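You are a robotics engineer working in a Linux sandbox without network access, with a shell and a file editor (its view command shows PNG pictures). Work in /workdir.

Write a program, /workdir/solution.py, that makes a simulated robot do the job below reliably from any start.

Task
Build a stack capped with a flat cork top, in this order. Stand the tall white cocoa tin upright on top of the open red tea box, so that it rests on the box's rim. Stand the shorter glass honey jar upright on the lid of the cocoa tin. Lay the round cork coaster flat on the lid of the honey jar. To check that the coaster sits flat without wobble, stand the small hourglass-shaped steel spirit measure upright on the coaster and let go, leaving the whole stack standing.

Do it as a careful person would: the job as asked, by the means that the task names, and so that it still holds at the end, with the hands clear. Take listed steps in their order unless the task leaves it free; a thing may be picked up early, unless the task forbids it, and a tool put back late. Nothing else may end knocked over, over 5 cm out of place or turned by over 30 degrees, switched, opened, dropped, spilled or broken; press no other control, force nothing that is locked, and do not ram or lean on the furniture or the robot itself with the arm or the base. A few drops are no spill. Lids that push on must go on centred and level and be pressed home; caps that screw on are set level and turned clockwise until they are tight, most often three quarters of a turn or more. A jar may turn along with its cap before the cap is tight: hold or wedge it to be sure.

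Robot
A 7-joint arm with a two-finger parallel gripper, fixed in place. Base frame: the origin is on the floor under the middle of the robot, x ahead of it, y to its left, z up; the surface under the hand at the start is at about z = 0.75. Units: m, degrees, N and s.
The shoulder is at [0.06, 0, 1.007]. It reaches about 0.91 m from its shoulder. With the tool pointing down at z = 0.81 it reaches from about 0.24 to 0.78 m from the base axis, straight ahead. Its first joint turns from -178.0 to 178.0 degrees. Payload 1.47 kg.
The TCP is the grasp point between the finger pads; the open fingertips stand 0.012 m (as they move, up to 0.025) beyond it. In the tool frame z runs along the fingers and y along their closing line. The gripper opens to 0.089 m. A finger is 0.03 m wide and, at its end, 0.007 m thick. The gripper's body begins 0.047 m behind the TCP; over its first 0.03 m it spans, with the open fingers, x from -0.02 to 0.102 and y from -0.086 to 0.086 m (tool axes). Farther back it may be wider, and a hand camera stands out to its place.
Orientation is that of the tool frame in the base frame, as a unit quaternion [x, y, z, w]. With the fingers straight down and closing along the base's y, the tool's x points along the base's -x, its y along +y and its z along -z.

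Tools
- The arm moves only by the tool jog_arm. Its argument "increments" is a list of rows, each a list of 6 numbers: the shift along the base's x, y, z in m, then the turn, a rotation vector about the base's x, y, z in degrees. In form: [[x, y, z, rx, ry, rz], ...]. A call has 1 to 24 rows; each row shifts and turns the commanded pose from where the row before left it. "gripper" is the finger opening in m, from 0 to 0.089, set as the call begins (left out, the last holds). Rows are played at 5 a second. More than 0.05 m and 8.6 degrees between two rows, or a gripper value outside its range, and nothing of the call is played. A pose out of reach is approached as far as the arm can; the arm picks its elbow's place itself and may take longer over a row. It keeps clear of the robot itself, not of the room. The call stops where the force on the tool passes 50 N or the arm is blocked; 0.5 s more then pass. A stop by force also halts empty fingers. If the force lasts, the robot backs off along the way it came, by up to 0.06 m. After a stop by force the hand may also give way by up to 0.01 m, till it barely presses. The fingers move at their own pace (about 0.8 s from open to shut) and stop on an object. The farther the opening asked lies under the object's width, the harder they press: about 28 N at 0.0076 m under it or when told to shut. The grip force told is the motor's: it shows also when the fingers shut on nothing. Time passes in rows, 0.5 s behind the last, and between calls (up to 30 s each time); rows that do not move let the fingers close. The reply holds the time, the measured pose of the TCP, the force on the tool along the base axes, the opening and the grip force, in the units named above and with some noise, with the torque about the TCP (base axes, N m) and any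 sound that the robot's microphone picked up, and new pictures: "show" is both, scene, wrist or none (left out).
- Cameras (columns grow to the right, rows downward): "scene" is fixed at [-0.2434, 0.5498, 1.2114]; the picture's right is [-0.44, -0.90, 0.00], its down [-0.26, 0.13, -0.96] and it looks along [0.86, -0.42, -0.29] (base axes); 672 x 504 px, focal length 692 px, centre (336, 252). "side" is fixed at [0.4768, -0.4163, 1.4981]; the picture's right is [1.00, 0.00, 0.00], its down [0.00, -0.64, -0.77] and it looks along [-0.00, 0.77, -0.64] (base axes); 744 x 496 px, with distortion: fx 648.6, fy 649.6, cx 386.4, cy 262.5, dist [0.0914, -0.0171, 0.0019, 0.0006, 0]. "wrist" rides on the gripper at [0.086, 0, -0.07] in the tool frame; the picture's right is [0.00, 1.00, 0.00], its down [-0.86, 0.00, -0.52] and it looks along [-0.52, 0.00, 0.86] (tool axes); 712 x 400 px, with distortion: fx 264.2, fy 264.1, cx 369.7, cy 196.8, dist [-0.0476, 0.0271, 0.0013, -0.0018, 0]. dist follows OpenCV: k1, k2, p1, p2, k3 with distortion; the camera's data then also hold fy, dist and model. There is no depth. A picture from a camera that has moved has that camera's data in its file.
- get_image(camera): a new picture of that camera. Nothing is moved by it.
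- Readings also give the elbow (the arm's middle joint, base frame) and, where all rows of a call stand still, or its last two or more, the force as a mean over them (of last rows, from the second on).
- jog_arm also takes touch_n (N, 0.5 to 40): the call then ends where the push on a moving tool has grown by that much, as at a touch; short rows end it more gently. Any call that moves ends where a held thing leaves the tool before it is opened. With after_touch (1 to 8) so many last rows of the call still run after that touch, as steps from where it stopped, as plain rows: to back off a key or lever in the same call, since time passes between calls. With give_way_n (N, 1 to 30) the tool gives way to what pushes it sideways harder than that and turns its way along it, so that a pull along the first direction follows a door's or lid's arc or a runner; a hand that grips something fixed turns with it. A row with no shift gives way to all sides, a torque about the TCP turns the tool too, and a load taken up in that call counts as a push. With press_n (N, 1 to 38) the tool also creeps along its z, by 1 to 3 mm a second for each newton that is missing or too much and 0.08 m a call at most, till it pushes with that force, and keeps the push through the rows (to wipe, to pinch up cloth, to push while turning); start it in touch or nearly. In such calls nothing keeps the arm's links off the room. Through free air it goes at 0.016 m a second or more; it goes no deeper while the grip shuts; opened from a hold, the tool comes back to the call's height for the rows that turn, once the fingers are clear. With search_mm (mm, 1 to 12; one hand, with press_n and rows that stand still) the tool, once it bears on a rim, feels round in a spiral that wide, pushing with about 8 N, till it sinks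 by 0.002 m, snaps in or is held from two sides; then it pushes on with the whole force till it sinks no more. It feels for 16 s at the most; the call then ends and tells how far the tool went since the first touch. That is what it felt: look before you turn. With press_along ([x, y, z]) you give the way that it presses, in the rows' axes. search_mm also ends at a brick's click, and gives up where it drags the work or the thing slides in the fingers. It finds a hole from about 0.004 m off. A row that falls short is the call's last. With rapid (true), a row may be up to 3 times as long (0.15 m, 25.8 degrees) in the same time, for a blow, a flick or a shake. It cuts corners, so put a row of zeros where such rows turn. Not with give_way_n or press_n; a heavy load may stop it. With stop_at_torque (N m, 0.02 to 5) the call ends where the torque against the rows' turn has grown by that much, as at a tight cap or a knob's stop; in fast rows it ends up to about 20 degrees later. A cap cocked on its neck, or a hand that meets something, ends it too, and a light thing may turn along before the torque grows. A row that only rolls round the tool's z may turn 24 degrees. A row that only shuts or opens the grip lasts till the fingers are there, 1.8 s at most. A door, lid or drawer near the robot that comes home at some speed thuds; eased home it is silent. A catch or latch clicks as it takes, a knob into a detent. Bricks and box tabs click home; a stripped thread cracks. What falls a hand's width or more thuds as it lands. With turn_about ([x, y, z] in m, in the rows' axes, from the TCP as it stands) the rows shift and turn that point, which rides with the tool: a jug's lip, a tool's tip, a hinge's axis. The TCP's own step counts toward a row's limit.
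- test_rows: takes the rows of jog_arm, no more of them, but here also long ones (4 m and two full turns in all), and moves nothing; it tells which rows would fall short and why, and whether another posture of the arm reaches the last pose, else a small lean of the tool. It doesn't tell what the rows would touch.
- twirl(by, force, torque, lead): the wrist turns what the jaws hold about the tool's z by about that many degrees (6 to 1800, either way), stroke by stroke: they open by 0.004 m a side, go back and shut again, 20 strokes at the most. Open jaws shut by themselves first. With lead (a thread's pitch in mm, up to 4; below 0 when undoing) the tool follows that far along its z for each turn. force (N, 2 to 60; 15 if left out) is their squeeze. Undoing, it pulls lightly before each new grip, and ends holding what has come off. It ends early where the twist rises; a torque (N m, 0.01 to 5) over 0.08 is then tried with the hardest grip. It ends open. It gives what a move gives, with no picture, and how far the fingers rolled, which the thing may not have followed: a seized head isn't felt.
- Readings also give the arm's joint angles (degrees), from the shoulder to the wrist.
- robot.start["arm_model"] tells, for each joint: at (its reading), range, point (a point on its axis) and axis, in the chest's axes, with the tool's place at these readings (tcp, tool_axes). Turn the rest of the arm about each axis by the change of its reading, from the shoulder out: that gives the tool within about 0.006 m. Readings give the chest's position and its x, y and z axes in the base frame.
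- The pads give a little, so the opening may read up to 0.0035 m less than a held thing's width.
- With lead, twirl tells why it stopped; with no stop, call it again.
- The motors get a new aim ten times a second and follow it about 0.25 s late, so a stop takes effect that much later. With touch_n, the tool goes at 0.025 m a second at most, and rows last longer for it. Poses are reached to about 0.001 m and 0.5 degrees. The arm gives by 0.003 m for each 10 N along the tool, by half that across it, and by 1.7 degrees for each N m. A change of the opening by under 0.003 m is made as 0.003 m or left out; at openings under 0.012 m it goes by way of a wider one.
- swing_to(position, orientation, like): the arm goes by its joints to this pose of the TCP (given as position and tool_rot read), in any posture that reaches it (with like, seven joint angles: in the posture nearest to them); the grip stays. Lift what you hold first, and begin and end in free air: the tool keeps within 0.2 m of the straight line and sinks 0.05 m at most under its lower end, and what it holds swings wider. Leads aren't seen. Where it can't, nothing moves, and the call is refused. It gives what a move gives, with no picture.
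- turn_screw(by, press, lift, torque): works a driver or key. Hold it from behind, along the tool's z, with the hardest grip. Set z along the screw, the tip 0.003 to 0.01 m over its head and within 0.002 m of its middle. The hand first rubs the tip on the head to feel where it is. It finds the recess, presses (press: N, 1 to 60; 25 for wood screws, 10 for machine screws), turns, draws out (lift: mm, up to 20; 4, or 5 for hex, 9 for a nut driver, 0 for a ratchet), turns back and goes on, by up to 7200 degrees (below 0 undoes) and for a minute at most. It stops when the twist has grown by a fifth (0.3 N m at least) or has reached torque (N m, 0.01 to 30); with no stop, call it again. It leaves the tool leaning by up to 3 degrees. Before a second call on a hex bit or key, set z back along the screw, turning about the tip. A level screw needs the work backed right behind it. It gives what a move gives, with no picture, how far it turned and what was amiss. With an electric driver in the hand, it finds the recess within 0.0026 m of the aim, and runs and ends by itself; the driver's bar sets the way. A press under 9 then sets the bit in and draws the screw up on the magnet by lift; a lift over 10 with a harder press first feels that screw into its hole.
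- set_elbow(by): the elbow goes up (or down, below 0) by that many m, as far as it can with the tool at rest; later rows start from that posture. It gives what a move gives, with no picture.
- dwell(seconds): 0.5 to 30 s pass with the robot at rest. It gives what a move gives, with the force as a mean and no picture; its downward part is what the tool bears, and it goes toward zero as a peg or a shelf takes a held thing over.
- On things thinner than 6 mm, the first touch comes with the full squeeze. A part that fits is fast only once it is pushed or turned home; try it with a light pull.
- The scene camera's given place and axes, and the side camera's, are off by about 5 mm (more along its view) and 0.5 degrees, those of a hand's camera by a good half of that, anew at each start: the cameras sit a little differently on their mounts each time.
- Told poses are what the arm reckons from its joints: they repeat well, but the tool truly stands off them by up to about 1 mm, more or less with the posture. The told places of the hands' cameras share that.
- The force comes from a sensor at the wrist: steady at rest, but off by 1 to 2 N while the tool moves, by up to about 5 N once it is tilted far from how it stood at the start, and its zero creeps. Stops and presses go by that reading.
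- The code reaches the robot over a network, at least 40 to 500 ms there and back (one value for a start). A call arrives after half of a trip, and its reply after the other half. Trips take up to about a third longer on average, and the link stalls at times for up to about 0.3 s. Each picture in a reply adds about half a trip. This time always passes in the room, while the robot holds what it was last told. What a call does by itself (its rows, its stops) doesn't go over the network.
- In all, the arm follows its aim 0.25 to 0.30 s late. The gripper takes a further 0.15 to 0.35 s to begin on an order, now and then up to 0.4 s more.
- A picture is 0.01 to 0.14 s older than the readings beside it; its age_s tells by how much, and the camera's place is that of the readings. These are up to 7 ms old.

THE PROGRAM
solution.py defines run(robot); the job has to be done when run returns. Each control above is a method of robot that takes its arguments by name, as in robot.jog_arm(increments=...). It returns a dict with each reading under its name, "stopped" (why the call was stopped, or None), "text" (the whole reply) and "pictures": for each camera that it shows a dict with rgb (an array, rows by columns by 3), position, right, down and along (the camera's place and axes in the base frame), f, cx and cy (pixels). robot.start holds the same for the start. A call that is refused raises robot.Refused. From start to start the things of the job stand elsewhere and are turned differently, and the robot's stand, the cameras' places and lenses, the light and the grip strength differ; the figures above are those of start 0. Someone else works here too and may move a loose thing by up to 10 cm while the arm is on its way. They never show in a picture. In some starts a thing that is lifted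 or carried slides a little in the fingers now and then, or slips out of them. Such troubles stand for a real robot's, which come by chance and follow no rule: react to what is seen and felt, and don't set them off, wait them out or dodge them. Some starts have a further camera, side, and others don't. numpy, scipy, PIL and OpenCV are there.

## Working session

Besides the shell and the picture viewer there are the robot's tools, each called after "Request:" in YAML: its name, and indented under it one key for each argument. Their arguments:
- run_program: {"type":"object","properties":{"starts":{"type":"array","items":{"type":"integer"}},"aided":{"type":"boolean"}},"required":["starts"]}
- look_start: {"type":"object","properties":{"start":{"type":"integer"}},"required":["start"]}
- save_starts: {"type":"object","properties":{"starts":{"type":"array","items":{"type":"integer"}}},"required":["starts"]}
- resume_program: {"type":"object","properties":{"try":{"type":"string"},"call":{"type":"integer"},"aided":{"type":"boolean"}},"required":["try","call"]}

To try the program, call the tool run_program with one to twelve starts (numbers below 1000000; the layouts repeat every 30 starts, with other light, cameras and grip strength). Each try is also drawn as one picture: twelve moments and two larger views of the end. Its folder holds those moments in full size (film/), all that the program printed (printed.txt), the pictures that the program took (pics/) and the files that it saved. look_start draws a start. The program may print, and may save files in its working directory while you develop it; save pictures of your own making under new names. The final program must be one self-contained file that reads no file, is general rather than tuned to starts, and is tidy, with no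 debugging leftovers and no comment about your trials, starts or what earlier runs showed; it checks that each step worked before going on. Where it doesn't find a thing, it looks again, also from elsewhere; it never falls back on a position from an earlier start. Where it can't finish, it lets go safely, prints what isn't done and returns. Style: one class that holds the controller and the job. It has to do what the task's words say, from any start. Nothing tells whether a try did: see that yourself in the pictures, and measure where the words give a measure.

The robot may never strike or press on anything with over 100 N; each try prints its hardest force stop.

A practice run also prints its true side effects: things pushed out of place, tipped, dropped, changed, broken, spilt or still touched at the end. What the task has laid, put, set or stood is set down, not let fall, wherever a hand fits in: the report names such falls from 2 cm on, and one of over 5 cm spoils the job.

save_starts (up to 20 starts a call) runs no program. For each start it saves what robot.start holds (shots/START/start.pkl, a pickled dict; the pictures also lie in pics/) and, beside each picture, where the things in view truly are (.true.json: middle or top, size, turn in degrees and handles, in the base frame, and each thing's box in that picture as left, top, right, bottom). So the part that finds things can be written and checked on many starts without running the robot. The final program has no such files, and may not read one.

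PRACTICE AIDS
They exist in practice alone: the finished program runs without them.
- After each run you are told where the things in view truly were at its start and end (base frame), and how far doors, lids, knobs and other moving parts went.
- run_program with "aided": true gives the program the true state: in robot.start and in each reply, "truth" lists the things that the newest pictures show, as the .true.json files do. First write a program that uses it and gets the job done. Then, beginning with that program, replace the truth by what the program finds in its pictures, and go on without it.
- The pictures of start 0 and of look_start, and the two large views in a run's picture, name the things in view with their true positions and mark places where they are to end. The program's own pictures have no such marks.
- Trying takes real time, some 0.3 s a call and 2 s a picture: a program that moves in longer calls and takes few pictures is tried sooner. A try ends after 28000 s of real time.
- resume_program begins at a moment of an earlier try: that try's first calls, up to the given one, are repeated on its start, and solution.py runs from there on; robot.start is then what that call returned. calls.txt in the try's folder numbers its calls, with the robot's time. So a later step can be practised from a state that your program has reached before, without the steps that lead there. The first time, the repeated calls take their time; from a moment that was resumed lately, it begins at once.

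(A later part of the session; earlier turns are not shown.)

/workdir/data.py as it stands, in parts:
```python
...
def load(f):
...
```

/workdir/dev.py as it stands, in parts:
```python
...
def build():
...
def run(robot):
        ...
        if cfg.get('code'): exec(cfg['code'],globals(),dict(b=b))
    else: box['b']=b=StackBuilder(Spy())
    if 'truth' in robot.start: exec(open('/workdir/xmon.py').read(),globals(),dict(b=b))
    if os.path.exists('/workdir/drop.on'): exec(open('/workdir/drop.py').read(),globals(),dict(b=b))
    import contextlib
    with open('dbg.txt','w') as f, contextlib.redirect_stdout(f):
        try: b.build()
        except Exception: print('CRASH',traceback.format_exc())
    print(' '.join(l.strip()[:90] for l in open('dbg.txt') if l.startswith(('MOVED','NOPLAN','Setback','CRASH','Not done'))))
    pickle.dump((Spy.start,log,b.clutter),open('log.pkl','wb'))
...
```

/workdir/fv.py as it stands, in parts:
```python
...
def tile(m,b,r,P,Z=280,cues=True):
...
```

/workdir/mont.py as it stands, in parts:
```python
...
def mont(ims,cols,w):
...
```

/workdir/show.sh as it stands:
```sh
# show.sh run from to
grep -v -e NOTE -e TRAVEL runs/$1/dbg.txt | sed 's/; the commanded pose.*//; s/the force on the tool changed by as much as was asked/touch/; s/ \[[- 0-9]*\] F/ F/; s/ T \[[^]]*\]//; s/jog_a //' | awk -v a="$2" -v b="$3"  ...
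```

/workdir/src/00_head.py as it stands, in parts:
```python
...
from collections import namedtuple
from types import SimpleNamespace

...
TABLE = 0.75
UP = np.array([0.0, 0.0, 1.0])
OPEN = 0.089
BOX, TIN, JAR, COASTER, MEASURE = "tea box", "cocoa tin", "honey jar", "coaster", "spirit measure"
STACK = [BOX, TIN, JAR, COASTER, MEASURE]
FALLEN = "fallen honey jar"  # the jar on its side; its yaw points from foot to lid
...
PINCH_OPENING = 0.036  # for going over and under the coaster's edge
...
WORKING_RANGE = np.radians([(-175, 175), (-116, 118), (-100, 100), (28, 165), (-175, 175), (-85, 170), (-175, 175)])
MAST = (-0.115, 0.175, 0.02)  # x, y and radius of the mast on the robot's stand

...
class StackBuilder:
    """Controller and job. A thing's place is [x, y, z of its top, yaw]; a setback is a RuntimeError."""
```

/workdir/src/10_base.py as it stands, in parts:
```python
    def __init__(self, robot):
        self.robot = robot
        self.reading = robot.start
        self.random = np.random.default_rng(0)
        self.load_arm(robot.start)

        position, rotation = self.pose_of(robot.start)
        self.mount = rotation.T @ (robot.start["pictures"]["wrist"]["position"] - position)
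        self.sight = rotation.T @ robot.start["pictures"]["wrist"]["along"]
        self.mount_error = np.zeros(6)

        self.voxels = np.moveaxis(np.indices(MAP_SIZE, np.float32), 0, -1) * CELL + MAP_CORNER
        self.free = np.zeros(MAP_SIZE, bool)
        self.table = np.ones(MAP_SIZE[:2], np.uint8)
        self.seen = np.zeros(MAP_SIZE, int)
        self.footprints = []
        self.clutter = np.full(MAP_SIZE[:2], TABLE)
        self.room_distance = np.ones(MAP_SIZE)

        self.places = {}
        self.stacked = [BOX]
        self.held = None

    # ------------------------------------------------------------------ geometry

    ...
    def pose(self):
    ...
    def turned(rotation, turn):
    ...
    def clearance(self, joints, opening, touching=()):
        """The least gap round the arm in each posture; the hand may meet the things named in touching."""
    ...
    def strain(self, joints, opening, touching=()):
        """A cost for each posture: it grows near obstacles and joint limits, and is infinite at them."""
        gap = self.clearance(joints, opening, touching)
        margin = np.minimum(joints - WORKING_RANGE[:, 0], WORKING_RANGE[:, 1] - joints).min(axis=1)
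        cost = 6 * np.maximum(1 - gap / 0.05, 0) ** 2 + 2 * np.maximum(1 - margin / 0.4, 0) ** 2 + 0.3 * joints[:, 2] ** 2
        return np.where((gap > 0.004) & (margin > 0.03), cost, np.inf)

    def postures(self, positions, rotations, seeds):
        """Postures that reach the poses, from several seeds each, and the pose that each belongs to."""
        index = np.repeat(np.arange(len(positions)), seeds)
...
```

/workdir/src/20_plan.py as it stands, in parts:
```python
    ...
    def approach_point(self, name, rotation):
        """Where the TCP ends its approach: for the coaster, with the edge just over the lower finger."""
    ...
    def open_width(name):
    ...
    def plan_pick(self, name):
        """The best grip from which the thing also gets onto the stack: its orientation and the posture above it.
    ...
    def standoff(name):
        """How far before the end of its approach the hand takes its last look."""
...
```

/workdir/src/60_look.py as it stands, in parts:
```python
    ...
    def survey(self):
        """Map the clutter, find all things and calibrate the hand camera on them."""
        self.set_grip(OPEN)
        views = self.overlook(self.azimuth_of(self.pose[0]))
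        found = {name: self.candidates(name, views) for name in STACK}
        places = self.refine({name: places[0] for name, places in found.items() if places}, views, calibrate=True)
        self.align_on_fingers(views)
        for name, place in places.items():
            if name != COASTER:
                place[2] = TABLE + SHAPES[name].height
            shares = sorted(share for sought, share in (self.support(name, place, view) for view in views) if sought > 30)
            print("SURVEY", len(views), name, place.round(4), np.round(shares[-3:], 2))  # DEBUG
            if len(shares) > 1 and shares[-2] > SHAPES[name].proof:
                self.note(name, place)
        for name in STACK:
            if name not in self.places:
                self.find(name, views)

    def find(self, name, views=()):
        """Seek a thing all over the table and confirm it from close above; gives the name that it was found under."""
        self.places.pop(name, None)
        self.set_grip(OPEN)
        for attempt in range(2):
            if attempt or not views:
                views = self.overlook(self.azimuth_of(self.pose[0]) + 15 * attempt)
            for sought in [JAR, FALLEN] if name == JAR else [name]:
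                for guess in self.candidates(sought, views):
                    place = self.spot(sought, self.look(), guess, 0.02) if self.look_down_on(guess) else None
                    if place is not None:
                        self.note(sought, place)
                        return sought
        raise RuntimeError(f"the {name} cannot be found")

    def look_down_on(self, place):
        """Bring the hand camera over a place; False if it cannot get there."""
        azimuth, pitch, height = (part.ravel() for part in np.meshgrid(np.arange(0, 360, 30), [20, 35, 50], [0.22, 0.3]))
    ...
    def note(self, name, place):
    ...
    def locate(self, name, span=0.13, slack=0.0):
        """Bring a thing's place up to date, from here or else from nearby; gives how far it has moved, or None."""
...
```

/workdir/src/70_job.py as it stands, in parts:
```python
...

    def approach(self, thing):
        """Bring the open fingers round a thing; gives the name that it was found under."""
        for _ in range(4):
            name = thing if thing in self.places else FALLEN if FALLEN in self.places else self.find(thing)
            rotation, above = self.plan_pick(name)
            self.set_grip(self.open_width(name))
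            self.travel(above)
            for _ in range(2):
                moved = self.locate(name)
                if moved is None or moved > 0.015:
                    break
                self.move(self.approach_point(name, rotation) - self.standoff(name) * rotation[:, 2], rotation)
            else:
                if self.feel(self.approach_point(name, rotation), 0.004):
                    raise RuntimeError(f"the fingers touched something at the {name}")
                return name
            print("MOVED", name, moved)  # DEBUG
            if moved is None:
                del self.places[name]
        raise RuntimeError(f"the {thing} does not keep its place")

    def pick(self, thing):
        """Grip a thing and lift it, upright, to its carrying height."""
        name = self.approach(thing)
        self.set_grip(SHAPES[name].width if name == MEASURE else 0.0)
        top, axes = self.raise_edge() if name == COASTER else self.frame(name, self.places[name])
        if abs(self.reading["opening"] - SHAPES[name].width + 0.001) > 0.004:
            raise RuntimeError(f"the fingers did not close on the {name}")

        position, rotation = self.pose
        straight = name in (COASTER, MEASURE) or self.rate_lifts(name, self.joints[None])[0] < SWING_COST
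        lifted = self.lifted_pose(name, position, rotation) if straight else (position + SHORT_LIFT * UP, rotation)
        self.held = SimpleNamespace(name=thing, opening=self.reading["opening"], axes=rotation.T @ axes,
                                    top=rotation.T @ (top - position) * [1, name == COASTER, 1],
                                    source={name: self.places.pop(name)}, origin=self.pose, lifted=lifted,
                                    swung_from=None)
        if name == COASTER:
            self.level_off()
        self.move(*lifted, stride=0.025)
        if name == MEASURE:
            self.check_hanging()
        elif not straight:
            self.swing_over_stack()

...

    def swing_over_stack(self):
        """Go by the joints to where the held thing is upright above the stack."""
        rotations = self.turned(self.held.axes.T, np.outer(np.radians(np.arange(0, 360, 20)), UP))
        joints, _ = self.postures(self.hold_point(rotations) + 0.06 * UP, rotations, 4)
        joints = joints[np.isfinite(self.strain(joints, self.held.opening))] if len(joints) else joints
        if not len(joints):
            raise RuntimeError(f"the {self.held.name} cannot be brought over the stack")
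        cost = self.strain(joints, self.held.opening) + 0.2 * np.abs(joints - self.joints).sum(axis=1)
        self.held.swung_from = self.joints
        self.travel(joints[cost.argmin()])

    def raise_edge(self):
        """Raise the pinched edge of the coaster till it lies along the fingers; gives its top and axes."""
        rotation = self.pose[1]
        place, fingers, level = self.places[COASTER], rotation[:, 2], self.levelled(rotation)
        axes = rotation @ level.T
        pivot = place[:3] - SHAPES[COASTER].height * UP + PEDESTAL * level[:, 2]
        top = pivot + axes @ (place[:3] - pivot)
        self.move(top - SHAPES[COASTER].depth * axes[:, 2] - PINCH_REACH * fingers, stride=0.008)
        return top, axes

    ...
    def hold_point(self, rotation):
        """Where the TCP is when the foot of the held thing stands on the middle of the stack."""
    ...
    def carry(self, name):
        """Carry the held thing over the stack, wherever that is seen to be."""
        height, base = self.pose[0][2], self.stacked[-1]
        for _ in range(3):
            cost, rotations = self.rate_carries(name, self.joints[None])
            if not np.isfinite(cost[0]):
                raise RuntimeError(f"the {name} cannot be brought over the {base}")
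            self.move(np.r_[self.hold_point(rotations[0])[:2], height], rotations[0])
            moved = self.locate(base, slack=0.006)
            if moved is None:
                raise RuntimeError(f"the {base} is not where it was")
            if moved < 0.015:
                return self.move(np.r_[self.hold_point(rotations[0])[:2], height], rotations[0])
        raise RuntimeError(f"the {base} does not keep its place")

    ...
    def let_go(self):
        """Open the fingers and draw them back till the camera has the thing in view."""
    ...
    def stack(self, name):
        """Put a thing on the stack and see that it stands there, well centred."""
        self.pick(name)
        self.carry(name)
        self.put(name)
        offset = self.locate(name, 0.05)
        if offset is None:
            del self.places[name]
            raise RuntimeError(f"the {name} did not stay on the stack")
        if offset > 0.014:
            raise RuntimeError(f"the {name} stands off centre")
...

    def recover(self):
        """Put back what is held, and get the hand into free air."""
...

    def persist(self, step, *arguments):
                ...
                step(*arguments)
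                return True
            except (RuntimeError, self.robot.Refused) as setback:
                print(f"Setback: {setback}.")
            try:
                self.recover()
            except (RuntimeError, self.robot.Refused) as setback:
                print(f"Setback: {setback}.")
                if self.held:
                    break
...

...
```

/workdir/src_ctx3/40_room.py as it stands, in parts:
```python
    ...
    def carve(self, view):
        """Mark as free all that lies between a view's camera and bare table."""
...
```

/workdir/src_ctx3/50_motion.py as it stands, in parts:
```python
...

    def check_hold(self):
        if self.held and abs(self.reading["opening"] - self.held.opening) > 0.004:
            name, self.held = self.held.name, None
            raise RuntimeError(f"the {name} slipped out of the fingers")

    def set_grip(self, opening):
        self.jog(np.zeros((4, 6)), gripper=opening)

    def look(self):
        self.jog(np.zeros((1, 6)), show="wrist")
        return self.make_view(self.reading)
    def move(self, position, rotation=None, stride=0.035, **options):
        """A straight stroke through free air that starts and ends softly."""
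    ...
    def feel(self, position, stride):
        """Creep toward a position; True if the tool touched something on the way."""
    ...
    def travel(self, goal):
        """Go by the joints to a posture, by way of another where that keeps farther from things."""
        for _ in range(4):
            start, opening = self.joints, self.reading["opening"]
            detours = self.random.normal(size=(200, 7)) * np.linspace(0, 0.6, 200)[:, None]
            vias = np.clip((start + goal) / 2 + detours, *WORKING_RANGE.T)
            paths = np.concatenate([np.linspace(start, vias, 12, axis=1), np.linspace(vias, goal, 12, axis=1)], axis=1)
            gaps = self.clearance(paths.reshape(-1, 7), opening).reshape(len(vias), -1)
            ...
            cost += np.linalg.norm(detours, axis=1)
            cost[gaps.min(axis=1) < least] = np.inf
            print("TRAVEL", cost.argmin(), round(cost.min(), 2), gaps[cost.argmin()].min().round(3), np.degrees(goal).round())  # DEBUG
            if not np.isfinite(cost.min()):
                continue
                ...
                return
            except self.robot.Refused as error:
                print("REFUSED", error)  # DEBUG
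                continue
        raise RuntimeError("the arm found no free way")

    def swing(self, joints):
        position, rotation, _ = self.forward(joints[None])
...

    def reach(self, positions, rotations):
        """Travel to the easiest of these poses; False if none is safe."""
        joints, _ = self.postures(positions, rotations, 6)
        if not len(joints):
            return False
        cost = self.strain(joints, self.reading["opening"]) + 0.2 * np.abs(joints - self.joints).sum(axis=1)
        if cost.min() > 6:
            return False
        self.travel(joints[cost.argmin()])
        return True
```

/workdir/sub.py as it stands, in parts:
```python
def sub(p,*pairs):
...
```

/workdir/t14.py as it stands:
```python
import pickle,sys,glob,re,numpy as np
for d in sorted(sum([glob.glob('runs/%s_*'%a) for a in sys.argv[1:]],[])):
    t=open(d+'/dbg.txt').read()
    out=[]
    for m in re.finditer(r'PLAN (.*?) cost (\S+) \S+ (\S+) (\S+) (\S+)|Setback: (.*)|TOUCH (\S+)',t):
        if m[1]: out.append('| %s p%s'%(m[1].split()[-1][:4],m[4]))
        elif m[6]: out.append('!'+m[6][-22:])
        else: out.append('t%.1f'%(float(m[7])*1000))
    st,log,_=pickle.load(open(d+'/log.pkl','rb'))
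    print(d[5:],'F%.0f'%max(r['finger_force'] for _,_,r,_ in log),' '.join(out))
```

Request:
run_program:
  starts: [51,52,53,54,55,56,57,58]

```text
start 51: the program ran to its end; ended at 316 s after 153 calls; force stops 0; side effects: none; picture: runs/027_start51/film.png
truly, at the start (base frame, m): cocoa tin middle [0.603, 0.033, 0.813], turned 24.0 degrees; tea box middle [0.34, 0.203, 0.789], turned 9.0 degrees; honey jar middle [0.527, 0.304, 0.798], turned -66.0 degrees; lid middle [0.603, 0.033, 0.87], turned 24.0 degrees; coaster middle [0.481, 0.439, 0.815], turned -45.0 degrees; lid middle [0.527, 0.304, 0.842], turned -66.0 degrees; spirit measure middle [0.181, 0.376, 0.794], turned -46.0 degrees
truly, at the end (base frame, m): cocoa tin middle [0.339, 0.205, 0.891], turned 24.0 degrees; tea box middle [0.34, 0.203, 0.789], turned 9.0 degrees; honey jar middle [0.341, 0.205, 1.005], turned -64.0 degrees; lid middle [0.339, 0.205, 0.948], turned 24.0 degrees; coaster middle [0.341, 0.205, 1.059], turned -45.0 degrees; lid middle [0.341, 0.205, 1.049], turned -64.0 degrees; spirit measure middle [0.34, 0.204, 1.106], turned -58.0 degrees; dial middle [0.481, 0.439, 0.798], turned to 0.0 degrees (shut 0.0, open 355.0)
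truly, parts that move: dial turns from 0 (shut) to 355 (open) degrees: 0 at the start, 0 to 0 on the way, 0 at the end; syrup pump slides from 0 (shut) to 13 (open) mm: -0 at the start, -0 to -0 on the way, -0 at the end
Setback: the honey jar slipped out of the fingers.

start 52: the program ran to its end; ended at 391 s after 194 calls; force stops 0; side effects: none; picture: runs/027_start52/film.png
truly, at the start (base frame, m): cocoa tin middle [0.629, -0.028, 0.813], turned -55.0 degrees; tea box middle [0.484, 0.249, 0.789], turned -175.0 degrees; honey jar middle [0.663, 0.245, 0.798], turned -53.0 degrees; lid middle [0.629, -0.028, 0.87], turned -55.0 degrees; coaster middle [0.551, 0.439, 0.815], turned -45.0 degrees; lid middle [0.663, 0.245, 0.842], turned -53.0 degrees; spirit measure middle [0.465, 0.501, 0.794], turned -145.0 degrees
truly, at the end (base frame, m): cocoa tin middle [0.485, 0.249, 0.891], turned -55.0 degrees; tea box middle [0.484, 0.249, 0.789], turned -175.0 degrees; honey jar middle [0.486, 0.251, 1.005], turned -41.0 degrees; lid middle [0.485, 0.249, 0.948], turned -55.0 degrees; coaster middle [0.485, 0.25, 1.059], turned -85.0 degrees; lid middle [0.486, 0.251, 1.049], turned -41.0 degrees; spirit measure middle [0.483, 0.251, 1.106], turned -175.0 degrees
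truly, parts that move: dial turns from 0 (shut) to 355 (open) degrees: 0 at the start, 0 to 0 on the way, 0 at the end; syrup pump slides from 0 (shut) to 13 (open) mm: -0 at the start, -0 to -0 on the way, -0 at the end
solution.py:388: RuntimeWarning: invalid value encountered in arccos
  print("PLAN", name, "cost %.2f %.2f" % (best_cost, cost[best]), 0, np.degrees(np.arccos(-rotation[best, 2, 2])).round().astype(int), 0, np.degrees(joints[best]).round())  # DEBUG
solution.py:388: RuntimeWarning: invalid value encountered in cast
  print("PLAN", name, "cost %.2f %.2f" % (best_cost, cost[best]), 0, np.degrees(np.arccos(-rotation[best, 2, 2])).round().astype(int), 0, np.degrees(joints[best]).round())  # DEBUG
Setback: the honey jar slipped out of the fingers. Setback: the honey jar slipped out of the fingers.

start 53: the program ran to its end; ended at 287 s after 146 calls; force stops 0; side effects: none; picture: runs/027_start53/film.png
truly, at the start (base frame, m): cocoa tin middle [0.683, 0.123, 0.813], turned 69.0 degrees; tea box middle [0.457, 0.27, 0.789], turned 122.0 degrees; honey jar middle [0.563, 0.174, 0.798], turned -152.0 degrees; lid middle [0.683, 0.123, 0.87], turned 69.0 degrees; coaster middle [0.551, 0.509, 0.815], turned -45.0 degrees; lid middle [0.563, 0.174, 0.842], turned -152.0 degrees; spirit measure middle [0.352, 0.509, 0.794], turned -44.0 degrees
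truly, at the end (base frame, m): cocoa tin middle [0.456, 0.269, 0.891], turned 69.0 degrees; tea box middle [0.456, 0.271, 0.789], turned 122.0 degrees; honey jar middle [0.46, 0.268, 1.005], turned -148.0 degrees; lid middle [0.456, 0.269, 0.948], turned 69.0 degrees; coaster middle [0.462, 0.265, 1.059], turned -44.0 degrees; lid middle [0.46, 0.268, 1.049], turned -148.0 degrees; spirit measure middle [0.461, 0.266, 1.106], turned -55.0 degrees
truly, parts that move: dial turns from 0 (shut) to 355 (open) degrees: 0 at the start, 0 to 0 on the way, -0 at the end; syrup pump slides from 0 (shut) to 13 (open) mm: -0 at the start, -0 to -0 on the way, -0 at the end
Setback: the honey jar slipped out of the fingers.

start 54: the program ran to its end; ended at 296 s after 146 calls; force stops 0; side effects: none; picture: runs/027_start54/film.png
truly, at the start (base frame, m): cocoa tin middle [0.764, -0.047, 0.813], turned 55.0 degrees; tea box middle [0.551, 0.265, 0.789], turned -55.0 degrees; honey jar middle [0.69, 0.318, 0.798], turned -38.0 degrees; lid middle [0.764, -0.047, 0.87], turned 55.0 degrees; coaster middle [0.516, 0.474, 0.815], turned -45.0 degrees; lid middle [0.69, 0.318, 0.842], turned -38.0 degrees; spirit measure middle [0.352, 0.192, 0.794], turned -55.0 degrees
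truly, at the end (base frame, m): cocoa tin middle [0.552, 0.266, 0.891], turned 55.0 degrees; tea box middle [0.551, 0.265, 0.789], turned -55.0 degrees; honey jar middle [0.552, 0.266, 1.005], turned -46.0 degrees; lid middle [0.552, 0.266, 0.948], turned 55.0 degrees; coaster middle [0.553, 0.267, 1.059], turned -45.0 degrees; lid middle [0.552, 0.266, 1.049], turned -46.0 degrees; spirit measure middle [0.548, 0.271, 1.106], turned -45.0 degrees; dial middle [0.516, 0.474, 0.798], turned to 0.0 degrees (shut 0.0, open 355.0); kitchen timer middle [0.516, 0.474, 0.767], turned -45.0 degrees
truly, parts that move: dial turns from 0 (shut) to 355 (open) degrees: 0 at the start, 0 to 0 on the way, 0 at the end; syrup pump slides from 0 (shut) to 13 (open) mm: -0 at the start, -0 to -0 on the way, -0 at the end
Setback: the honey jar slipped out of the fingers.

start 55: the program ran to its end; ended at 199 s after 122 calls; force stops 0; side effects: honey tipped; yoghurt squeezed was pushed out of place; honey was dropped, not set down; picture: runs/027_start55/film.png
truly, at the start (base frame, m): cocoa tin middle [0.325, 0.076, 0.813], turned 48.0 degrees; tea box middle [0.321, 0.386, 0.789], turned -119.0 degrees; honey jar middle [0.764, 0.213, 0.798], turned -54.0 degrees; lid middle [0.325, 0.076, 0.87], turned 48.0 degrees; coaster middle [0.55, 0.52, 0.815], turned -90.0 degrees; lid middle [0.764, 0.213, 0.842], turned -54.0 degrees; spirit measure middle [0.411, 0.521, 0.794], turned -51.0 degrees; dial middle [0.55, 0.52, 0.798], turned to 0.0 degrees (shut 0.0, open 355.0)
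truly, at the end (base frame, m): cocoa tin middle [0.323, 0.387, 0.891], turned 48.0 degrees; tea box middle [0.321, 0.386, 0.789], turned -119.0 degrees; honey jar middle [0.866, 0.205, 0.785], turned 112.0 degrees; lid middle [0.323, 0.387, 0.948], turned 48.0 degrees; coaster middle [0.55, 0.52, 0.815], turned -90.0 degrees; lid middle [0.906, 0.224, 0.785], turned 112.0 degrees; spirit measure middle [0.411, 0.521, 0.794], turned -51.0 degrees; crumpled foil lid middle [0.771, 0.139, 0.754], turned -88.0 degrees; squeezed yoghurt bottle middle [0.911, 0.117, 0.77], turned 146.0 degrees; lump of yoghurt slush middle [0.803, 0.389, 0.794], turned -91.0 degrees; round glass middle [0.802, 0.391, 0.796], turned -90.0 degrees; foil lid of the dark blue yoghurt bottle middle [0.859, 0.452, 0.846]; blue ice cream ball middle [0.637, 0.129, 0.779], turned -130.0 degrees; green ice cream ball middle [0.618, 0.162, 0.779], turned -90.0 degrees; green ice cream ball middle [0.621, 0.142, 0.767], turned 30.0 degrees; sealed ice cream pouch middle [0.822, 0.0, 0.763]
truly, parts that move: dial turns from 0 (shut) to 355 (open) degrees: 0 at the start, 0 to 0 on the way, 0 at the end
Setback: the arm found no free way. Setback: the honey jar slipped out of the fingers. Setback: the arm found no free way. NOPLAN 0.3 NOPLAN 0.11 NOPLAN 0.05 Setback: no grip brings the fallen honey jar onto the stack. NOPLAN 0.3 NOPLAN 0.11 NOPLAN 0.05 Setback: no grip brings the fallen honey jar onto the stack. Not done: stacking the honey jar, the coaster, the spirit measure.

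start 56: the program ran to its end; ended at 323 s after 161 calls; force stops 0; side effects: honey tipped; picture: runs/027_start56/film.png
truly, at the start (base frame, m): cocoa tin middle [0.643, 0.029, 0.813], turned 48.0 degrees; tea box middle [0.353, 0.342, 0.789], turned -52.0 degrees; honey jar middle [0.677, 0.41, 0.798], turned -112.0 degrees; lid middle [0.643, 0.029, 0.87], turned 48.0 degrees; coaster middle [0.587, 0.474, 0.815], turned -45.0 degrees; lid middle [0.677, 0.41, 0.842], turned -112.0 degrees; spirit measure middle [0.473, 0.514, 0.794], turned 111.0 degrees
truly, at the end (base frame, m): cocoa tin middle [0.353, 0.343, 0.891], turned 48.0 degrees; tea box middle [0.353, 0.342, 0.789], turned -52.0 degrees; honey jar middle [0.76, 0.372, 0.784], turned -135.0 degrees; lid middle [0.353, 0.343, 0.948], turned 48.0 degrees; coaster middle [0.587, 0.474, 0.815], turned -45.0 degrees; lid middle [0.791, 0.34, 0.783], turned -135.0 degrees; spirit measure middle [0.473, 0.514, 0.794], turned 111.0 degrees; dial middle [0.587, 0.474, 0.798], turned to 0.0 degrees (shut 0.0, open 355.0); green ice cream ball middle [0.862, 0.243, 0.779], turned -5.0 degrees; green ice cream ball middle [0.888, 0.269, 0.779], turned -45.0 degrees; kitchen timer middle [0.587, 0.474, 0.767], turned -45.0 degrees; green ice cream ball middle [0.88, 0.251, 0.767], turned 115.0 degrees; blue ice cream ball middle [0.876, 0.228, 0.767], turned 155.0 degrees; green ice cream ball middle [0.904, 0.257, 0.767], turned 75.0 degrees; blue ice cream ball middle [0.872, 0.208, 0.779], turned 35.0 degrees; small bowl middle [0.898, 0.234, 0.773], turned -45.0 degrees
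truly, parts that move: dial turns from 0 (shut) to 355 (open) degrees: 0 at the start, 0 to 0 on the way, 0 at the end; window handle turns from 0 (shut) to 90 (open) degrees: 0 at the start, 0 to 0 on the way, 0 at the end
Setback: the honey jar slipped out of the fingers. Setback: the cocoa tin is not where it was. Setback: the cocoa tin is not where it was. Setback: the cocoa tin is not where it was. Not done: stacking the honey jar, the coaster, the spirit measure.

start 57: the program ran to its end; ended at 327 s after 186 calls; force stops 0; side effects: none; picture: runs/027_start57/film.png
truly, at the start (base frame, m): cocoa tin middle [0.651, -0.021, 0.813], turned -46.0 degrees; tea box middle [0.411, 0.274, 0.789], turned -25.0 degrees; honey jar middle [0.527, 0.121, 0.798], turned 145.0 degrees; lid middle [0.651, -0.021, 0.87], turned -46.0 degrees; coaster middle [0.516, 0.474, 0.815], turned -45.0 degrees; lid middle [0.527, 0.121, 0.842], turned 145.0 degrees; spirit measure middle [0.246, 0.364, 0.794], turned -40.0 degrees
truly, at the end (base frame, m): cocoa tin middle [0.411, 0.275, 0.891], turned -46.0 degrees; tea box middle [0.411, 0.274, 0.789], turned -25.0 degrees; honey jar middle [0.407, 0.273, 1.005], turned 62.0 degrees; lid middle [0.411, 0.275, 0.948], turned -46.0 degrees; coaster middle [0.408, 0.271, 1.059], turned -45.0 degrees; lid middle [0.407, 0.273, 1.049], turned 62.0 degrees; spirit measure middle [0.406, 0.274, 1.106], turned -42.0 degrees; dial middle [0.516, 0.474, 0.798], turned to 0.0 degrees (shut 0.0, open 355.0)
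truly, parts that move: dial turns from 0 (shut) to 355 (open) degrees: 0 at the start, 0 to 0 on the way, 0 at the end
Setback: the honey jar slipped out of the fingers. Setback: the arm found no free way.

start 58: the program ran to its end; ended at 317 s after 162 calls; force stops 0; side effects: none; picture: runs/027_start58/film.png
truly, at the start (base frame, m): cocoa tin middle [0.452, 0.195, 0.813], turned 157.0 degrees; tea box middle [0.699, 0.451, 0.789], turned -46.0 degrees; honey jar middle [0.663, 0.17, 0.798], turned 121.0 degrees; lid middle [0.452, 0.195, 0.87], turned 157.0 degrees; coaster middle [0.551, 0.509, 0.815], turned -45.0 degrees; lid middle [0.663, 0.17, 0.842], turned 121.0 degrees; spirit measure middle [0.352, 0.248, 0.794], turned 150.0 degrees
truly, at the end (base frame, m): cocoa tin middle [0.7, 0.453, 0.891], turned -163.0 degrees; tea box middle [0.699, 0.451, 0.789], turned -46.0 degrees; honey jar middle [0.701, 0.457, 1.005], turned -78.0 degrees; lid middle [0.7, 0.453, 0.948], turned -163.0 degrees; coaster middle [0.699, 0.457, 1.059], turned -46.0 degrees; lid middle [0.701, 0.457, 1.049], turned -78.0 degrees; spirit measure middle [0.702, 0.456, 1.106], turned 117.0 degrees; dial middle [0.551, 0.509, 0.798], turned to 0.0 degrees (shut 0.0, open 355.0); green ice cream ball middle [0.827, 0.278, 0.779], turned -5.0 degrees; green ice cream ball middle [0.853, 0.305, 0.779], turned -45.0 degrees; blue ice cream ball middle [0.836, 0.243, 0.779], turned 35.0 degrees
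truly, parts that move: dial turns from 0 (shut) to 355 (open) degrees: 0 at the start, 0 to 0 on the way, 0 at the end; syrup pump slides from 0 (shut) to 13 (open) mm: -0 at the start, -0 to -0 on the way, -0 at the end
Setback: the honey jar slipped out of the fingers.
```

```bash
cd /workdir && sed -i 's/np.arccos(-rotation\[best, 2, 2\])/np.arccos(np.clip(-rotation[best, 2, 2], -1, 1))/' src/20_plan.py; python3 t14.py 027; grep -H "^FALLEN" runs/027*/dbg.txt | cut -c10-80 | head -40; for s in 55 57; do grep -n -B9 "no free way" runs/027_start$s/dbg.txt | sed 's/ F \[.*//' | cut -c1-140; done
```

```text
027_start51 F24 | tin p0 t0.0 | jar p0 !ed out of the fingers. | jar p0 t1.8 | coas p71 t3.3 t3.2 | meas p68
027_start52 F20 | tin p0 t-0.2 | jar p9 !ed out of the fingers. | jar p40 !ed out of the fingers. | jar p-9223372036854775808 t0.1 | coas p78 t2.8 | meas p68
027_start53 F25 | tin p0 t-0.7 | jar p35 !ed out of the fingers. | jar p35 t0.1 | coas p78 t3.0 t3.0 | meas p62
027_start54 F28 | tin p9 t0.0 | jar p18 !ed out of the fingers. | jar p9 t0.0 | coas p71 t3.2 t2.9 | meas p62
027_start55 F28 !arm found no free way. | tin p18 t-0.4 | jar p35 !ed out of the fingers. !arm found no free way. !ey jar onto the stack. !ey jar onto the stack.
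027_start56 F28 | tin p0 t-0.2 | jar p35 !ed out of the fingers. | jar p21 !n is not where it was. | jar p21 !n is not where it was. | jar p21 !n is not where it was.
027_start57 F29 | tin p0 t-0.2 | jar p0 !ed out of the fingers. | jar p20 !arm found no free way. | jar p20 t3.6 t3.3 | coas p78 t3.2 t3.2 | meas p62
027_start58 F22 | tin p35 t-0.3 | jar p35 !ed out of the fingers. | jar p20 t8.7 t8.5 | coas p71 t3.5 t3.2 | meas p62
start52/dbg.txt:FALLEN [0.6278 0.1792 0.82   4.1038] 0.44
start52/dbg.txt:FALLEN [0.6302 0.1762 0.82   4.1788] 0.67
start52/dbg.txt:FALLEN [0.6238 0.1708 0.82   4.1788] 0.44
start52/dbg.txt:FALLEN [0.6186 0.1626 0.82   4.1338] 0.39
start55/dbg.txt:FALLEN [0.8674 0.2052 0.82   0.4868] 0.52
start55/dbg.txt:FALLEN [0.868  0.2036 0.82   0.4468] 0.59
start56/dbg.txt:FALLEN [0.7627 0.3693 0.82   5.4878] 0.54
start56/dbg.txt:FALLEN [0.7643 0.3699 0.82   5.5278] 0.55
start56/dbg.txt:FALLEN [0.7633 0.3683 0.82   5.4628] 0.62
start56/dbg.txt:FALLEN [0.7633 0.3683 0.82   5.4778] 0.61
start56/dbg.txt:FALLEN [0.7633 0.3667 0.82   5.5178] 0.62
start56/dbg.txt:FALLEN [0.7639 0.3673 0.82   5.5028] 0.61
start56/dbg.txt:FALLEN [0.7617 0.3681 0.82   5.4778] 0.62
start56/dbg.txt:FALLEN [0.7623 0.3681 0.82   5.4628] 0.62
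start57/dbg.txt:FALLEN [0.434  0.115  0.82   3.1416] 0.44
start57/dbg.txt:FALLEN [0.4334 0.1156 0.82   3.1016] 0.51
start57/dbg.txt:FALLEN [0.4336 0.1122 0.82   3.0916] 0.5
start57/dbg.txt:FALLEN [0.432  0.1106 0.82   3.1066] 0.5
start57/dbg.txt:FALLEN [0.4324 0.1162 0.82   3.0516] 0.57
start57/dbg.txt:FALLEN [0.4324 0.1194 0.82   3.1716] 0.49
start58/dbg.txt:FALLEN [0.5852 0.1288 0.82   3.6252] 0.42
start58/dbg.txt:FALLEN [0.583  0.131  0.82   3.6002] 0.49
start58/dbg.txt:FALLEN [0.5852 0.1286 0.82   3.6102] 0.52
start58/dbg.txt:FALLEN [0.5822 0.1304 0.82   3.6652] 0.52
25-  #16 swing 0 {} t 24.5 [0.3372, -0.0587, 1.018] [-22 -32   6 137   7  83 -10]
26-  #17 swing 0 {} t 25.9 [0.2506, -0.0759, 0.9424] [-47 -20  10 142  14  95 -21]
27-REFUSED it found no way there; nothing moved
28-TRAVEL 15 0.14 0.016 [-73. -52.  24. 130.  29.  80. -27.]
29-  #18 swing 0 {} t 27.2 [0.3029, -0.1358, 0.9925] [-62 -31  17 139  21  86 -24]
30-REFUSED it found no way there; nothing moved
31-TRAVEL 1 0.03 0.015 [-73. -52.  24. 130.  29.  80. -27.]
32-  #19 swing 0 {} t 28.4 [0.3318, -0.1545, 1.0688] [-64 -41  18 135  24  82 -24]
33-REFUSED it found no way there; nothing moved
34:Setback: the arm found no free way.
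--
154-  #85 jog_a 1 {'show': 'wrist'} t 153.1 [0.6637, -0.1418, 1.1501] [  0   3 -14  98   1  44  -1]
155-TRAVEL 0 0.0 0.009 [-43. -45.  -0. 131.   0.  72.  -0.]
156-REFUSED it found no way there; nothing moved
157-TRAVEL 0 0.0 0.009 [-43. -45.  -0. 131.   0.  72.  -0.]
158-REFUSED it found no way there; nothing moved
159-TRAVEL 0 0.0 0.009 [-43. -45.  -0. 131.   0.  72.  -0.]
160-REFUSED it found no way there; nothing moved
161-TRAVEL 0 0.0 0.009 [-43. -45.  -0. 131.   0.  72.  -0.]
162-REFUSED it found no way there; nothing moved
163:Setback: the arm found no free way.
177-  #100 jog_a 6 {} t 172.2 [0.4282, 0.1093, 0.8655] [ -5   5  33 130 156 -31  48]
178-TRAVEL 0 0.0 0.042 [  -1.  -26.   14.  146.   88.   66. -115.]
179-REFUSED it found no way there; nothing moved
180-TRAVEL 0 0.0 0.042 [  -1.  -26.   14.  146.   88.   66. -115.]
181-REFUSED it found no way there; nothing moved
182-TRAVEL 0 0.0 0.042 [  -1.  -26.   14.  146.   88.   66. -115.]
183-REFUSED it found no way there; nothing moved
184-TRAVEL 0 0.0 0.042 [  -1.  -26.   14.  146.   88.   66. -115.]
185-REFUSED it found no way there; nothing moved
186:Setback: the arm found no free way.
```

```bash
cd /workdir && ./show.sh 027_start56 "PLAN fallen" "Setback" | tail -32
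```

```text
PLAN fallen honey jar cost 10.99 4.99 0 21 0 [31. 70. -6. 43.  1. 46. 74.]
  #80 4 {'gripper': 0.089} t 163.0 [0.7116, 0.3703, 1.0133] F [0.0, 0.2, 1.0] o 0.0887  
  #81 swing 0 {} t 164.7 [0.7375, 0.3639, 0.9059] F [0.3, -0.1, 0.9] o 0.0887  
  #82 1 {'show': 'wrist'} t 165.8 [0.7373, 0.3637, 0.9057] F [0.1, 0.0, 0.9] o 0.0887  
FALLEN [0.7633 0.3683 0.82   5.4628] 0.62
  #83 4 {} t 167.7 [0.7365, 0.3631, 0.8544] F [0.2, 0.0, 0.6] o 0.0887  
  #84 1 {'show': 'wrist'} t 168.8 [0.7368, 0.363, 0.8549] F [0.1, 0.1, 0.8] o 0.0887  
FALLEN [0.7633 0.3683 0.82   5.4778] 0.61
  #85 2 {} t 170.4 [0.736, 0.3626, 0.8556] F [0.3, -0.1, 1.0] o 0.0887  
  #86 19 {'touch_n': 3} t 175.0 [0.761, 0.3699, 0.7865] F [0.4, 0.0, 0.9] o 0.0887  
  #87 4 {'gripper': 0.0} t 177.3 [0.761, 0.3704, 0.786] F [-0.2, 2.5, 2.7] o 0.0707  
  #88 6 {} t 179.3 [0.761, 0.3693, 0.8649] F [0.2, 0.0, -4.1] o 0.0704  
  #89 swing 0 {} t 180.9 [0.6468, 0.4274, 0.984] F [-0.1, 0.4, -5.1] o 0.0701  
  #90 swing 0 {} t 182.9 [0.5132, 0.4193, 1.1491] F [-1.0, 0.9, -5.5] o 0.0698  
  #91 swing 0 {} t 185.0 [0.3514, 0.3435, 1.0632] F [-1.4, -0.1, -9.4] o 0.0698  
  #92 5 {} t 186.9 [0.3509, 0.3419, 1.0639] F [-1.5, -0.2, -8.1] o 0.0698  
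  #93 1 {'show': 'wrist'} t 187.9 [0.351, 0.3422, 1.063] F [-1.4, -0.2, -8.6] o 0.0698  
SPOT cocoa tin [0. 0. 0. 0.] 0 0.0 
PEAKS cocoa tin []
  #94 8 {} t 190.6 [0.1908, 0.3421, 1.0633] F [-1.3, -0.1, -8.5] o 0.0698  
  #95 1 {'show': 'wrist'} t 191.8 [0.191, 0.3422, 1.0635] F [-1.3, -0.2, -8.5] o 0.0698  
SPOT cocoa tin [-4.4  2.4 -0.  -0. ] 15 0.93 
  #96 5 {} t 193.9 [0.1915, 0.2621, 1.0632] F [-1.1, -0.2, -8.5] o 0.0698  
  #97 1 {'show': 'wrist'} t 194.9 [0.1914, 0.2626, 1.0631] F [-1.3, -0.3, -8.6] o 0.0698  
SPOT cocoa tin [0. 0. 0. 0.] 10 0.0 
PEAKS cocoa tin []
  #98 8 {} t 197.7 [0.191, 0.4218, 1.0636] F [-1.4, -0.1, -8.7] o 0.0698  
  #99 1 {'show': 'wrist'} t 198.7 [0.1903, 0.4215, 1.0629] F [-1.2, -0.2, -8.5] o 0.0698  
SPOT cocoa tin [0. 0. 0. 0.] 0 0.0 
PEAKS cocoa tin []
Setback: the cocoa tin is not where it was.
```

```bash
cd /workdir && ./show.sh 027_start52 "PLAN fallen" "PLAN honey" | head -24; python3 - <<'E'
from fv import *
import re
ims=[]
for run in ('027_start52','027_start57','027_start58'):
    st,log,_=pickle.load(open(f'runs/{run}/log.pkl','rb')); m=dev.build(); b=m.StackBuilder(types.SimpleNamespace(start=st)); b.mount_error=log[-1][3]['mount_error']
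    t=open(f'runs/{run}/dbg.txt').read()
    for c,P in re.findall(r"#(\d+) jog_a 1 \{'show[^\n]*\nFALLEN \[(.*?)\]",t)[-3:]:
        ims+=tile(m,b,log[int(c)-1][2],np.array(P.split(),float),cues=False)
cv2.imwrite('view/a.jpg',mont(ims,3,280))
E
```

```text
PLAN fallen honey jar cost 8.00 2.00 0 40 0 [  4.  29.   8. 116.  77.  26.  61.]
  #88 4 {'gripper': 0.089} t 174.7 [0.6292, 0.1789, 1.0198] F [-0.9, 1.5, -0.3] o 0.0888  
  #89 swing 0 {} t 176.4 [0.606, 0.1687, 0.9464] F [-0.1, 1.5, -0.3] o 0.0888  
  #90 swing 0 {} t 178.3 [0.5968, 0.1198, 0.8921] F [0.2, 1.8, -0.2] o 0.0888  
  #91 1 {'show': 'wrist'} t 179.2 [0.5969, 0.1202, 0.8925] F [0.4, 1.9, -0.3] o 0.0888  
FALLEN [0.6238 0.1708 0.82   4.1788] 0.44
  #92 4 {} t 181.2 [0.5906, 0.1155, 0.8428] F [0.3, 2.0, -0.3] o 0.0888  
  #93 1 {'show': 'wrist'} t 182.2 [0.5905, 0.1155, 0.8425] F [0.4, 2.2, -0.5] o 0.0888  
FALLEN [0.6186 0.1626 0.82   4.1338] 0.39
  #94 2 {} t 183.6 [0.5859, 0.1067, 0.8427] F [0.3, 2.1, -0.8] o 0.0888  
  #95 19 {'touch_n': 3} t 188.2 [0.6083, 0.1488, 0.7856] F [0.2, 1.7, -0.3] o 0.0888  
  #96 4 {'gripper': 0.0} t 190.9 [0.6081, 0.1483, 0.7855] F [0.0, 1.6, -0.4] o 0.0679  
  #97 6 {} t 193.0 [0.6077, 0.1485, 0.8565] F [0.5, 2.2, -5.5] o 0.0583 stopped in row 5: the held thing left the tool
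Setback: the honey jar slipped out of the fingers.
  #98 4 {'gripper': 0.089} t 195.2 [0.6078, 0.1484, 0.8567] F [0.4, 1.7, -0.4] o 0.0888  
  #99 swing 0 {} t 197.0 [0.6443, 0.1777, 0.9955] F [0.1, 1.7, -0.6] o 0.0888  
  #100 swing 0 {} t 198.7 [0.6585, 0.1616, 1.1506] F [-0.9, 2.8, -0.3] o 0.0888  
  #101 1 {'show': 'wrist'} t 199.6 [0.6584, 0.162, 1.1499] F [-1.1, 2.9, -0.5] o 0.0888  
  #102 swing 0 {} t 201.5 [0.5041, 0.1201, 1.1502] F [-0.7, 1.8, -0.3] o 0.0888  
  #103 1 {'show': 'wrist'} t 202.5 [0.5042, 0.1201, 1.1502] F [-0.6, 1.9, 0.1] o 0.0888  
  #104 swing 0 {} t 204.4 [0.3786, 0.0863, 1.1503] F [-0.9, 1.8, -0.1] o 0.0888  
  #105 1 {'show': 'wrist'} t 205.3 [0.3786, 0.0863, 1.15] F [-0.9, 1.6, -0.2] o 0.0888  
  #106 swing 0 {} t 207.5 [0.2922, 0.235, 1.1499] F [-0.2, 1.4, -0.5] o 0.0888  
  #107 1 {'show': 'wrist'} t 208.5 [0.2925, 0.2345, 1.1497] F [-0.4, 1.3, -0.4] o 0.0888  
```

View /workdir/view/a.jpg

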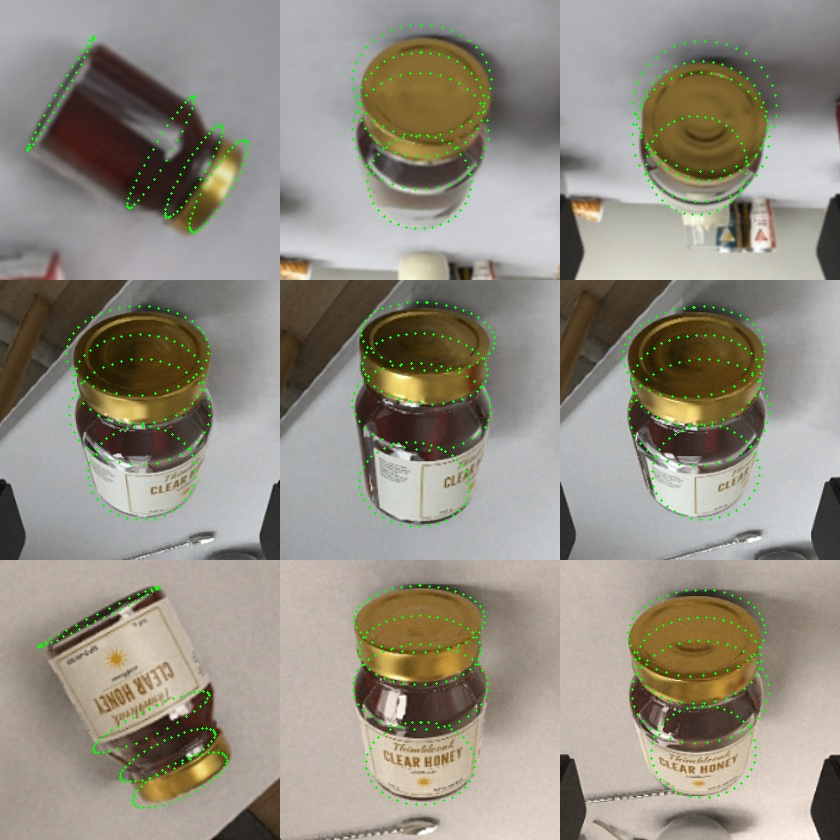

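```bash
cd /workdir && python3 - <<'E'
from sub import sub
sub('00_head.py',("""        self.held = None
""","""        self.held = None
        self.barred = []
"""),("MAST = (-0.115, 0.175, 0.02)","MAST = (-0.115, 0.175, 0.03)"))
sub('10_base.py',("""        cost = 6 * np.maximum(1 - gap / 0.05, 0) ** 2 + 2 * np.maximum(1 - margin / 0.4, 0) ** 2 + 0.3 * joints[:, 2] ** 2
""","""        cost = 6 * np.maximum(1 - gap / 0.05, 0) ** 2 + 2 * np.maximum(1 - margin / 0.4, 0) ** 2
        cost += 0.3 * joints[:, 2] ** 2
        for posture in self.barred:
            cost[np.abs(joints - posture).max(axis=1) < 0.2] = np.inf
"""))
s=open('src/50_motion.py').read()
a=s.index('    def check_hold'); e=s.index('    def set_grip')
s=s[:a]+'''    def check_hold(self):
        held, opening = self.held, self.reading["opening"]
        if held and opening < 0.5 * held.opening:
            self.held = None
            raise RuntimeError(f"the {held.name} slipped out of the fingers")
        if held and abs(opening - held.opening) > 0.004:
            held.opening = opening
            raise RuntimeError(f"the {held.name} shifted in the fingers")

'''+s[e:]
a=s.index('    def reach(')
s=s[:a]+'''    def reach(self, positions, rotations):
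        """Travel to the easiest of these poses; False if none can be reached safely."""
        joints, _ = self.postures(positions, rotations, 6)
        for _ in range(3 if len(joints) else 0):
            cost = self.strain(joints, self.reading["opening"]) + 0.2 * np.abs(joints - self.joints).sum(axis=1)
            if cost.min() < 6 and self.travel(joints[cost.argmin()]):
                return True
        return False
'''
open('src/50_motion.py','w').write(s)
sub('50_motion.py',('''by way of another where that keeps farther from things."""
        for _ in range(4):''','''by way of another where that keeps farther from things.

        False if there is no way; the posture is then barred from later plans.
        """
        refusals = 0
        for _ in range(5):'''),
("""            cost[gaps.min(axis=1) < least] = np.inf
""","""            cost[gaps.min(axis=1) < least] = np.inf
            cost[:40 * refusals] = np.inf
"""),("""                return
            except self.robot.Refused as error:
                print("REFUSED", error)  # DEBUG
                continue
        raise RuntimeError("the arm found no free way")
""","""                return True
            except self.robot.Refused:
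                print("REFUSED")  # DEBUG
                refusals += 1
        self.barred.append(goal)
        print("BARRED")  # DEBUG
        return False
"""))
s=open('src/70_job.py').read()
a=s.index('    def approach(self'); e=s.index('    def pick(self')
s=s[:a]+'''    def approach(self, thing):
        """Bring the open fingers round a thing; gives the name that it was found under."""
        for _ in range(6):
            name = thing if thing in self.places else FALLEN if FALLEN in self.places else self.find(thing)
            # The fallen jar is judged from above only: on its way in, the camera sees it end on.
            if name == FALLEN and self.look_down_on(self.places[name]) and not self.keeps_place(name, 0.005):
                continue
            rotation, above = self.plan_pick(name)
            self.set_grip(self.open_width(name))
            if not self.travel(above):
                continue
            for _ in range(2):
                if name != FALLEN and not self.keeps_place(name, 0.015):
                    break
                self.move(self.approach_point(name, rotation) - self.standoff(name) * rotation[:, 2], rotation)
            else:
                if self.feel(self.approach_point(name, rotation), 0.004):
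                    raise RuntimeError(f"the fingers touched something at the {name}")
                return name
        raise RuntimeError(f"the hand did not get to the {thing}")

    def keeps_place(self, name, tolerance):
        """Look whether a thing is still where it was; its place is brought up to date, or forgotten."""
        moved = self.locate(name)
        print("MOVED" * bool(moved is None or moved > tolerance), name, moved)  # DEBUG
        if moved is None:
            del self.places[name]
        return moved is not None and moved < tolerance

'''+s[e:]
a=s.index('    def swing_over_stack'); e=s.index('    def raise_edge')
s=s[:a]+'''    def swing_over_stack(self):
        """Go by the joints to where the held thing is upright above the stack."""
        rotations = self.turned(self.held.axes.T, np.outer(np.radians(np.arange(0, 360, 20)), UP))
        self.held.swung_from = self.joints
        if not self.reach(self.hold_point(rotations) + 0.06 * UP, rotations):
            raise RuntimeError(f"the {self.held.name} cannot be brought over the stack")

'''+s[e:]
a=s.index('    def recover(self')
s=s[:a]+'''    def put_back(self):
        """Set the held thing down where it came from."""
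        held = self.held
        if held.swung_from is not None and not self.travel(held.swung_from):
            raise RuntimeError(f"the {held.name} cannot be brought back")
        held.swung_from, (position, rotation) = None, held.origin
        self.move(*held.lifted)
        self.move(position + 0.05 * UP, rotation, stride=0.025)
        self.feel(position - (0 if held.name == MEASURE else 0.01) * UP, 0.003)
        self.places.update(held.source)
        self.let_go()

    def inspect_stack(self):
        """Look at the top of the stack; what is no longer there has to be found and stacked again."""
        self.set_grip(OPEN)
        while self.look_down_on(self.places[self.stacked[-1]]) and self.locate(self.stacked[-1]) is None:
            if len(self.stacked) == 1:
                del self.places[BOX]
                return
            del self.places[self.stacked.pop()]

    def recover(self):
        """Empty the hand and get it into free air."""
        if self.held:
            self.put_back()
        elif self.clearance(self.joints[None], self.reading["opening"])[0] < 0.01:
            position, rotation = self.pose
            self.set_grip(OPEN if abs(rotation[2, 1]) < 0.5 else PINCH_OPENING)
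            self.move(position - 0.08 * rotation[:, 2])

    def give_up(self):
        """Leave nothing in the hand: a thing that can't be put back is set down straight below."""
        try:
            self.recover()
        except self.setbacks:
            if self.held and self.feel(np.r_[self.pose[0][:2], TABLE], 0.004):
                self.let_go()

    def build(self):
        """Do the job; after a setback, take stock and go on from there."""
        for attempt in range(10):
            try:
                if attempt:
                    self.recover()
                if not self.places:
                    self.survey()
                elif attempt and BOX in self.places:
                    self.inspect_stack()
                if BOX not in self.places:
                    self.find(BOX)
                for name in STACK[len(self.stacked):]:
                    self.stack(name)
                print("The stack stands.")
                return
            except self.setbacks as setback:
                print(f"Setback: {setback}.")
        print("Not done: stacking the " + ", the ".join(STACK[len(self.stacked):]) + ".")
        with suppress(*self.setbacks):
            self.give_up()


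def run(robot):
    StackBuilder(robot).build()
'''
open('src/70_job.py','w').write(s)
sub('70_job.py',("""            moved = self.locate(base, slack=0.006)
""","""            if FALLEN in self.held.source:  # held like this, the jar hides the stack, which has just been inspected
                return
            moved = self.locate(base, slack=0.006)
"""),("""                return self.move(np.r_[self.hold_point(rotations[0])[:2], height], rotations[0])
""","""                self.move(np.r_[self.hold_point(rotations[0])[:2], height], rotations[0])
                return
"""),("if offset > 0.014:","if offset > (0.02 if name == COASTER else 0.014):"))
sub('00_head.py',("from types import","from contextlib import suppress\nfrom types import"),
("""        self.reading = robot.start
""","""        self.setbacks = (RuntimeError, robot.Refused)
        self.reading = robot.start
"""))
sub('60_look.py',("""        for name in STACK:
            if name not in self.places:
                self.find(name, views)
""","""        for name in STACK:
            if name not in self.places:
                self.find(name, views)
"""),("""            if place is not None:
                self.note(name, place)
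                self.carve(view)
""","""            if place is not None:
                if name in self.stacked and np.linalg.norm(place[:2] - before[:2]) > 0.015:
                    for below in self.stacked[:-1]:
                        self.note(below, self.places[below] + (place - before) * [1, 1, 0, 0])
                self.note(name, place)
                self.carve(view)
"""))
s=open('dev.py').read().replace("('MOVED','NOPLAN',","('MOVED','BARRED','NOPLAN',"); open('dev.py','w').write(s)
E
python3 dev.py; python3 t23.py | tail -3
```

```text
none:
FALLEN [0.514 0.313 0.82  6.   ] 0.14
PLAN honey jar cost 3.60 2.14 0 9 0 [30. 47. -1. 76. -7. 51. 49.]Traceback (most recent call last):
  File "<stdin>", line 2, in <module>
  File "/workdir/sub.py", line 4, in sub
    assert s.count(a)==1,(p,a,s.count(a)); s=s.replace(a,b)
           ^^^^^^^^^^^^^
AssertionError: ('/workdir/src/00_head.py', '        self.held = None\n', 0)
```

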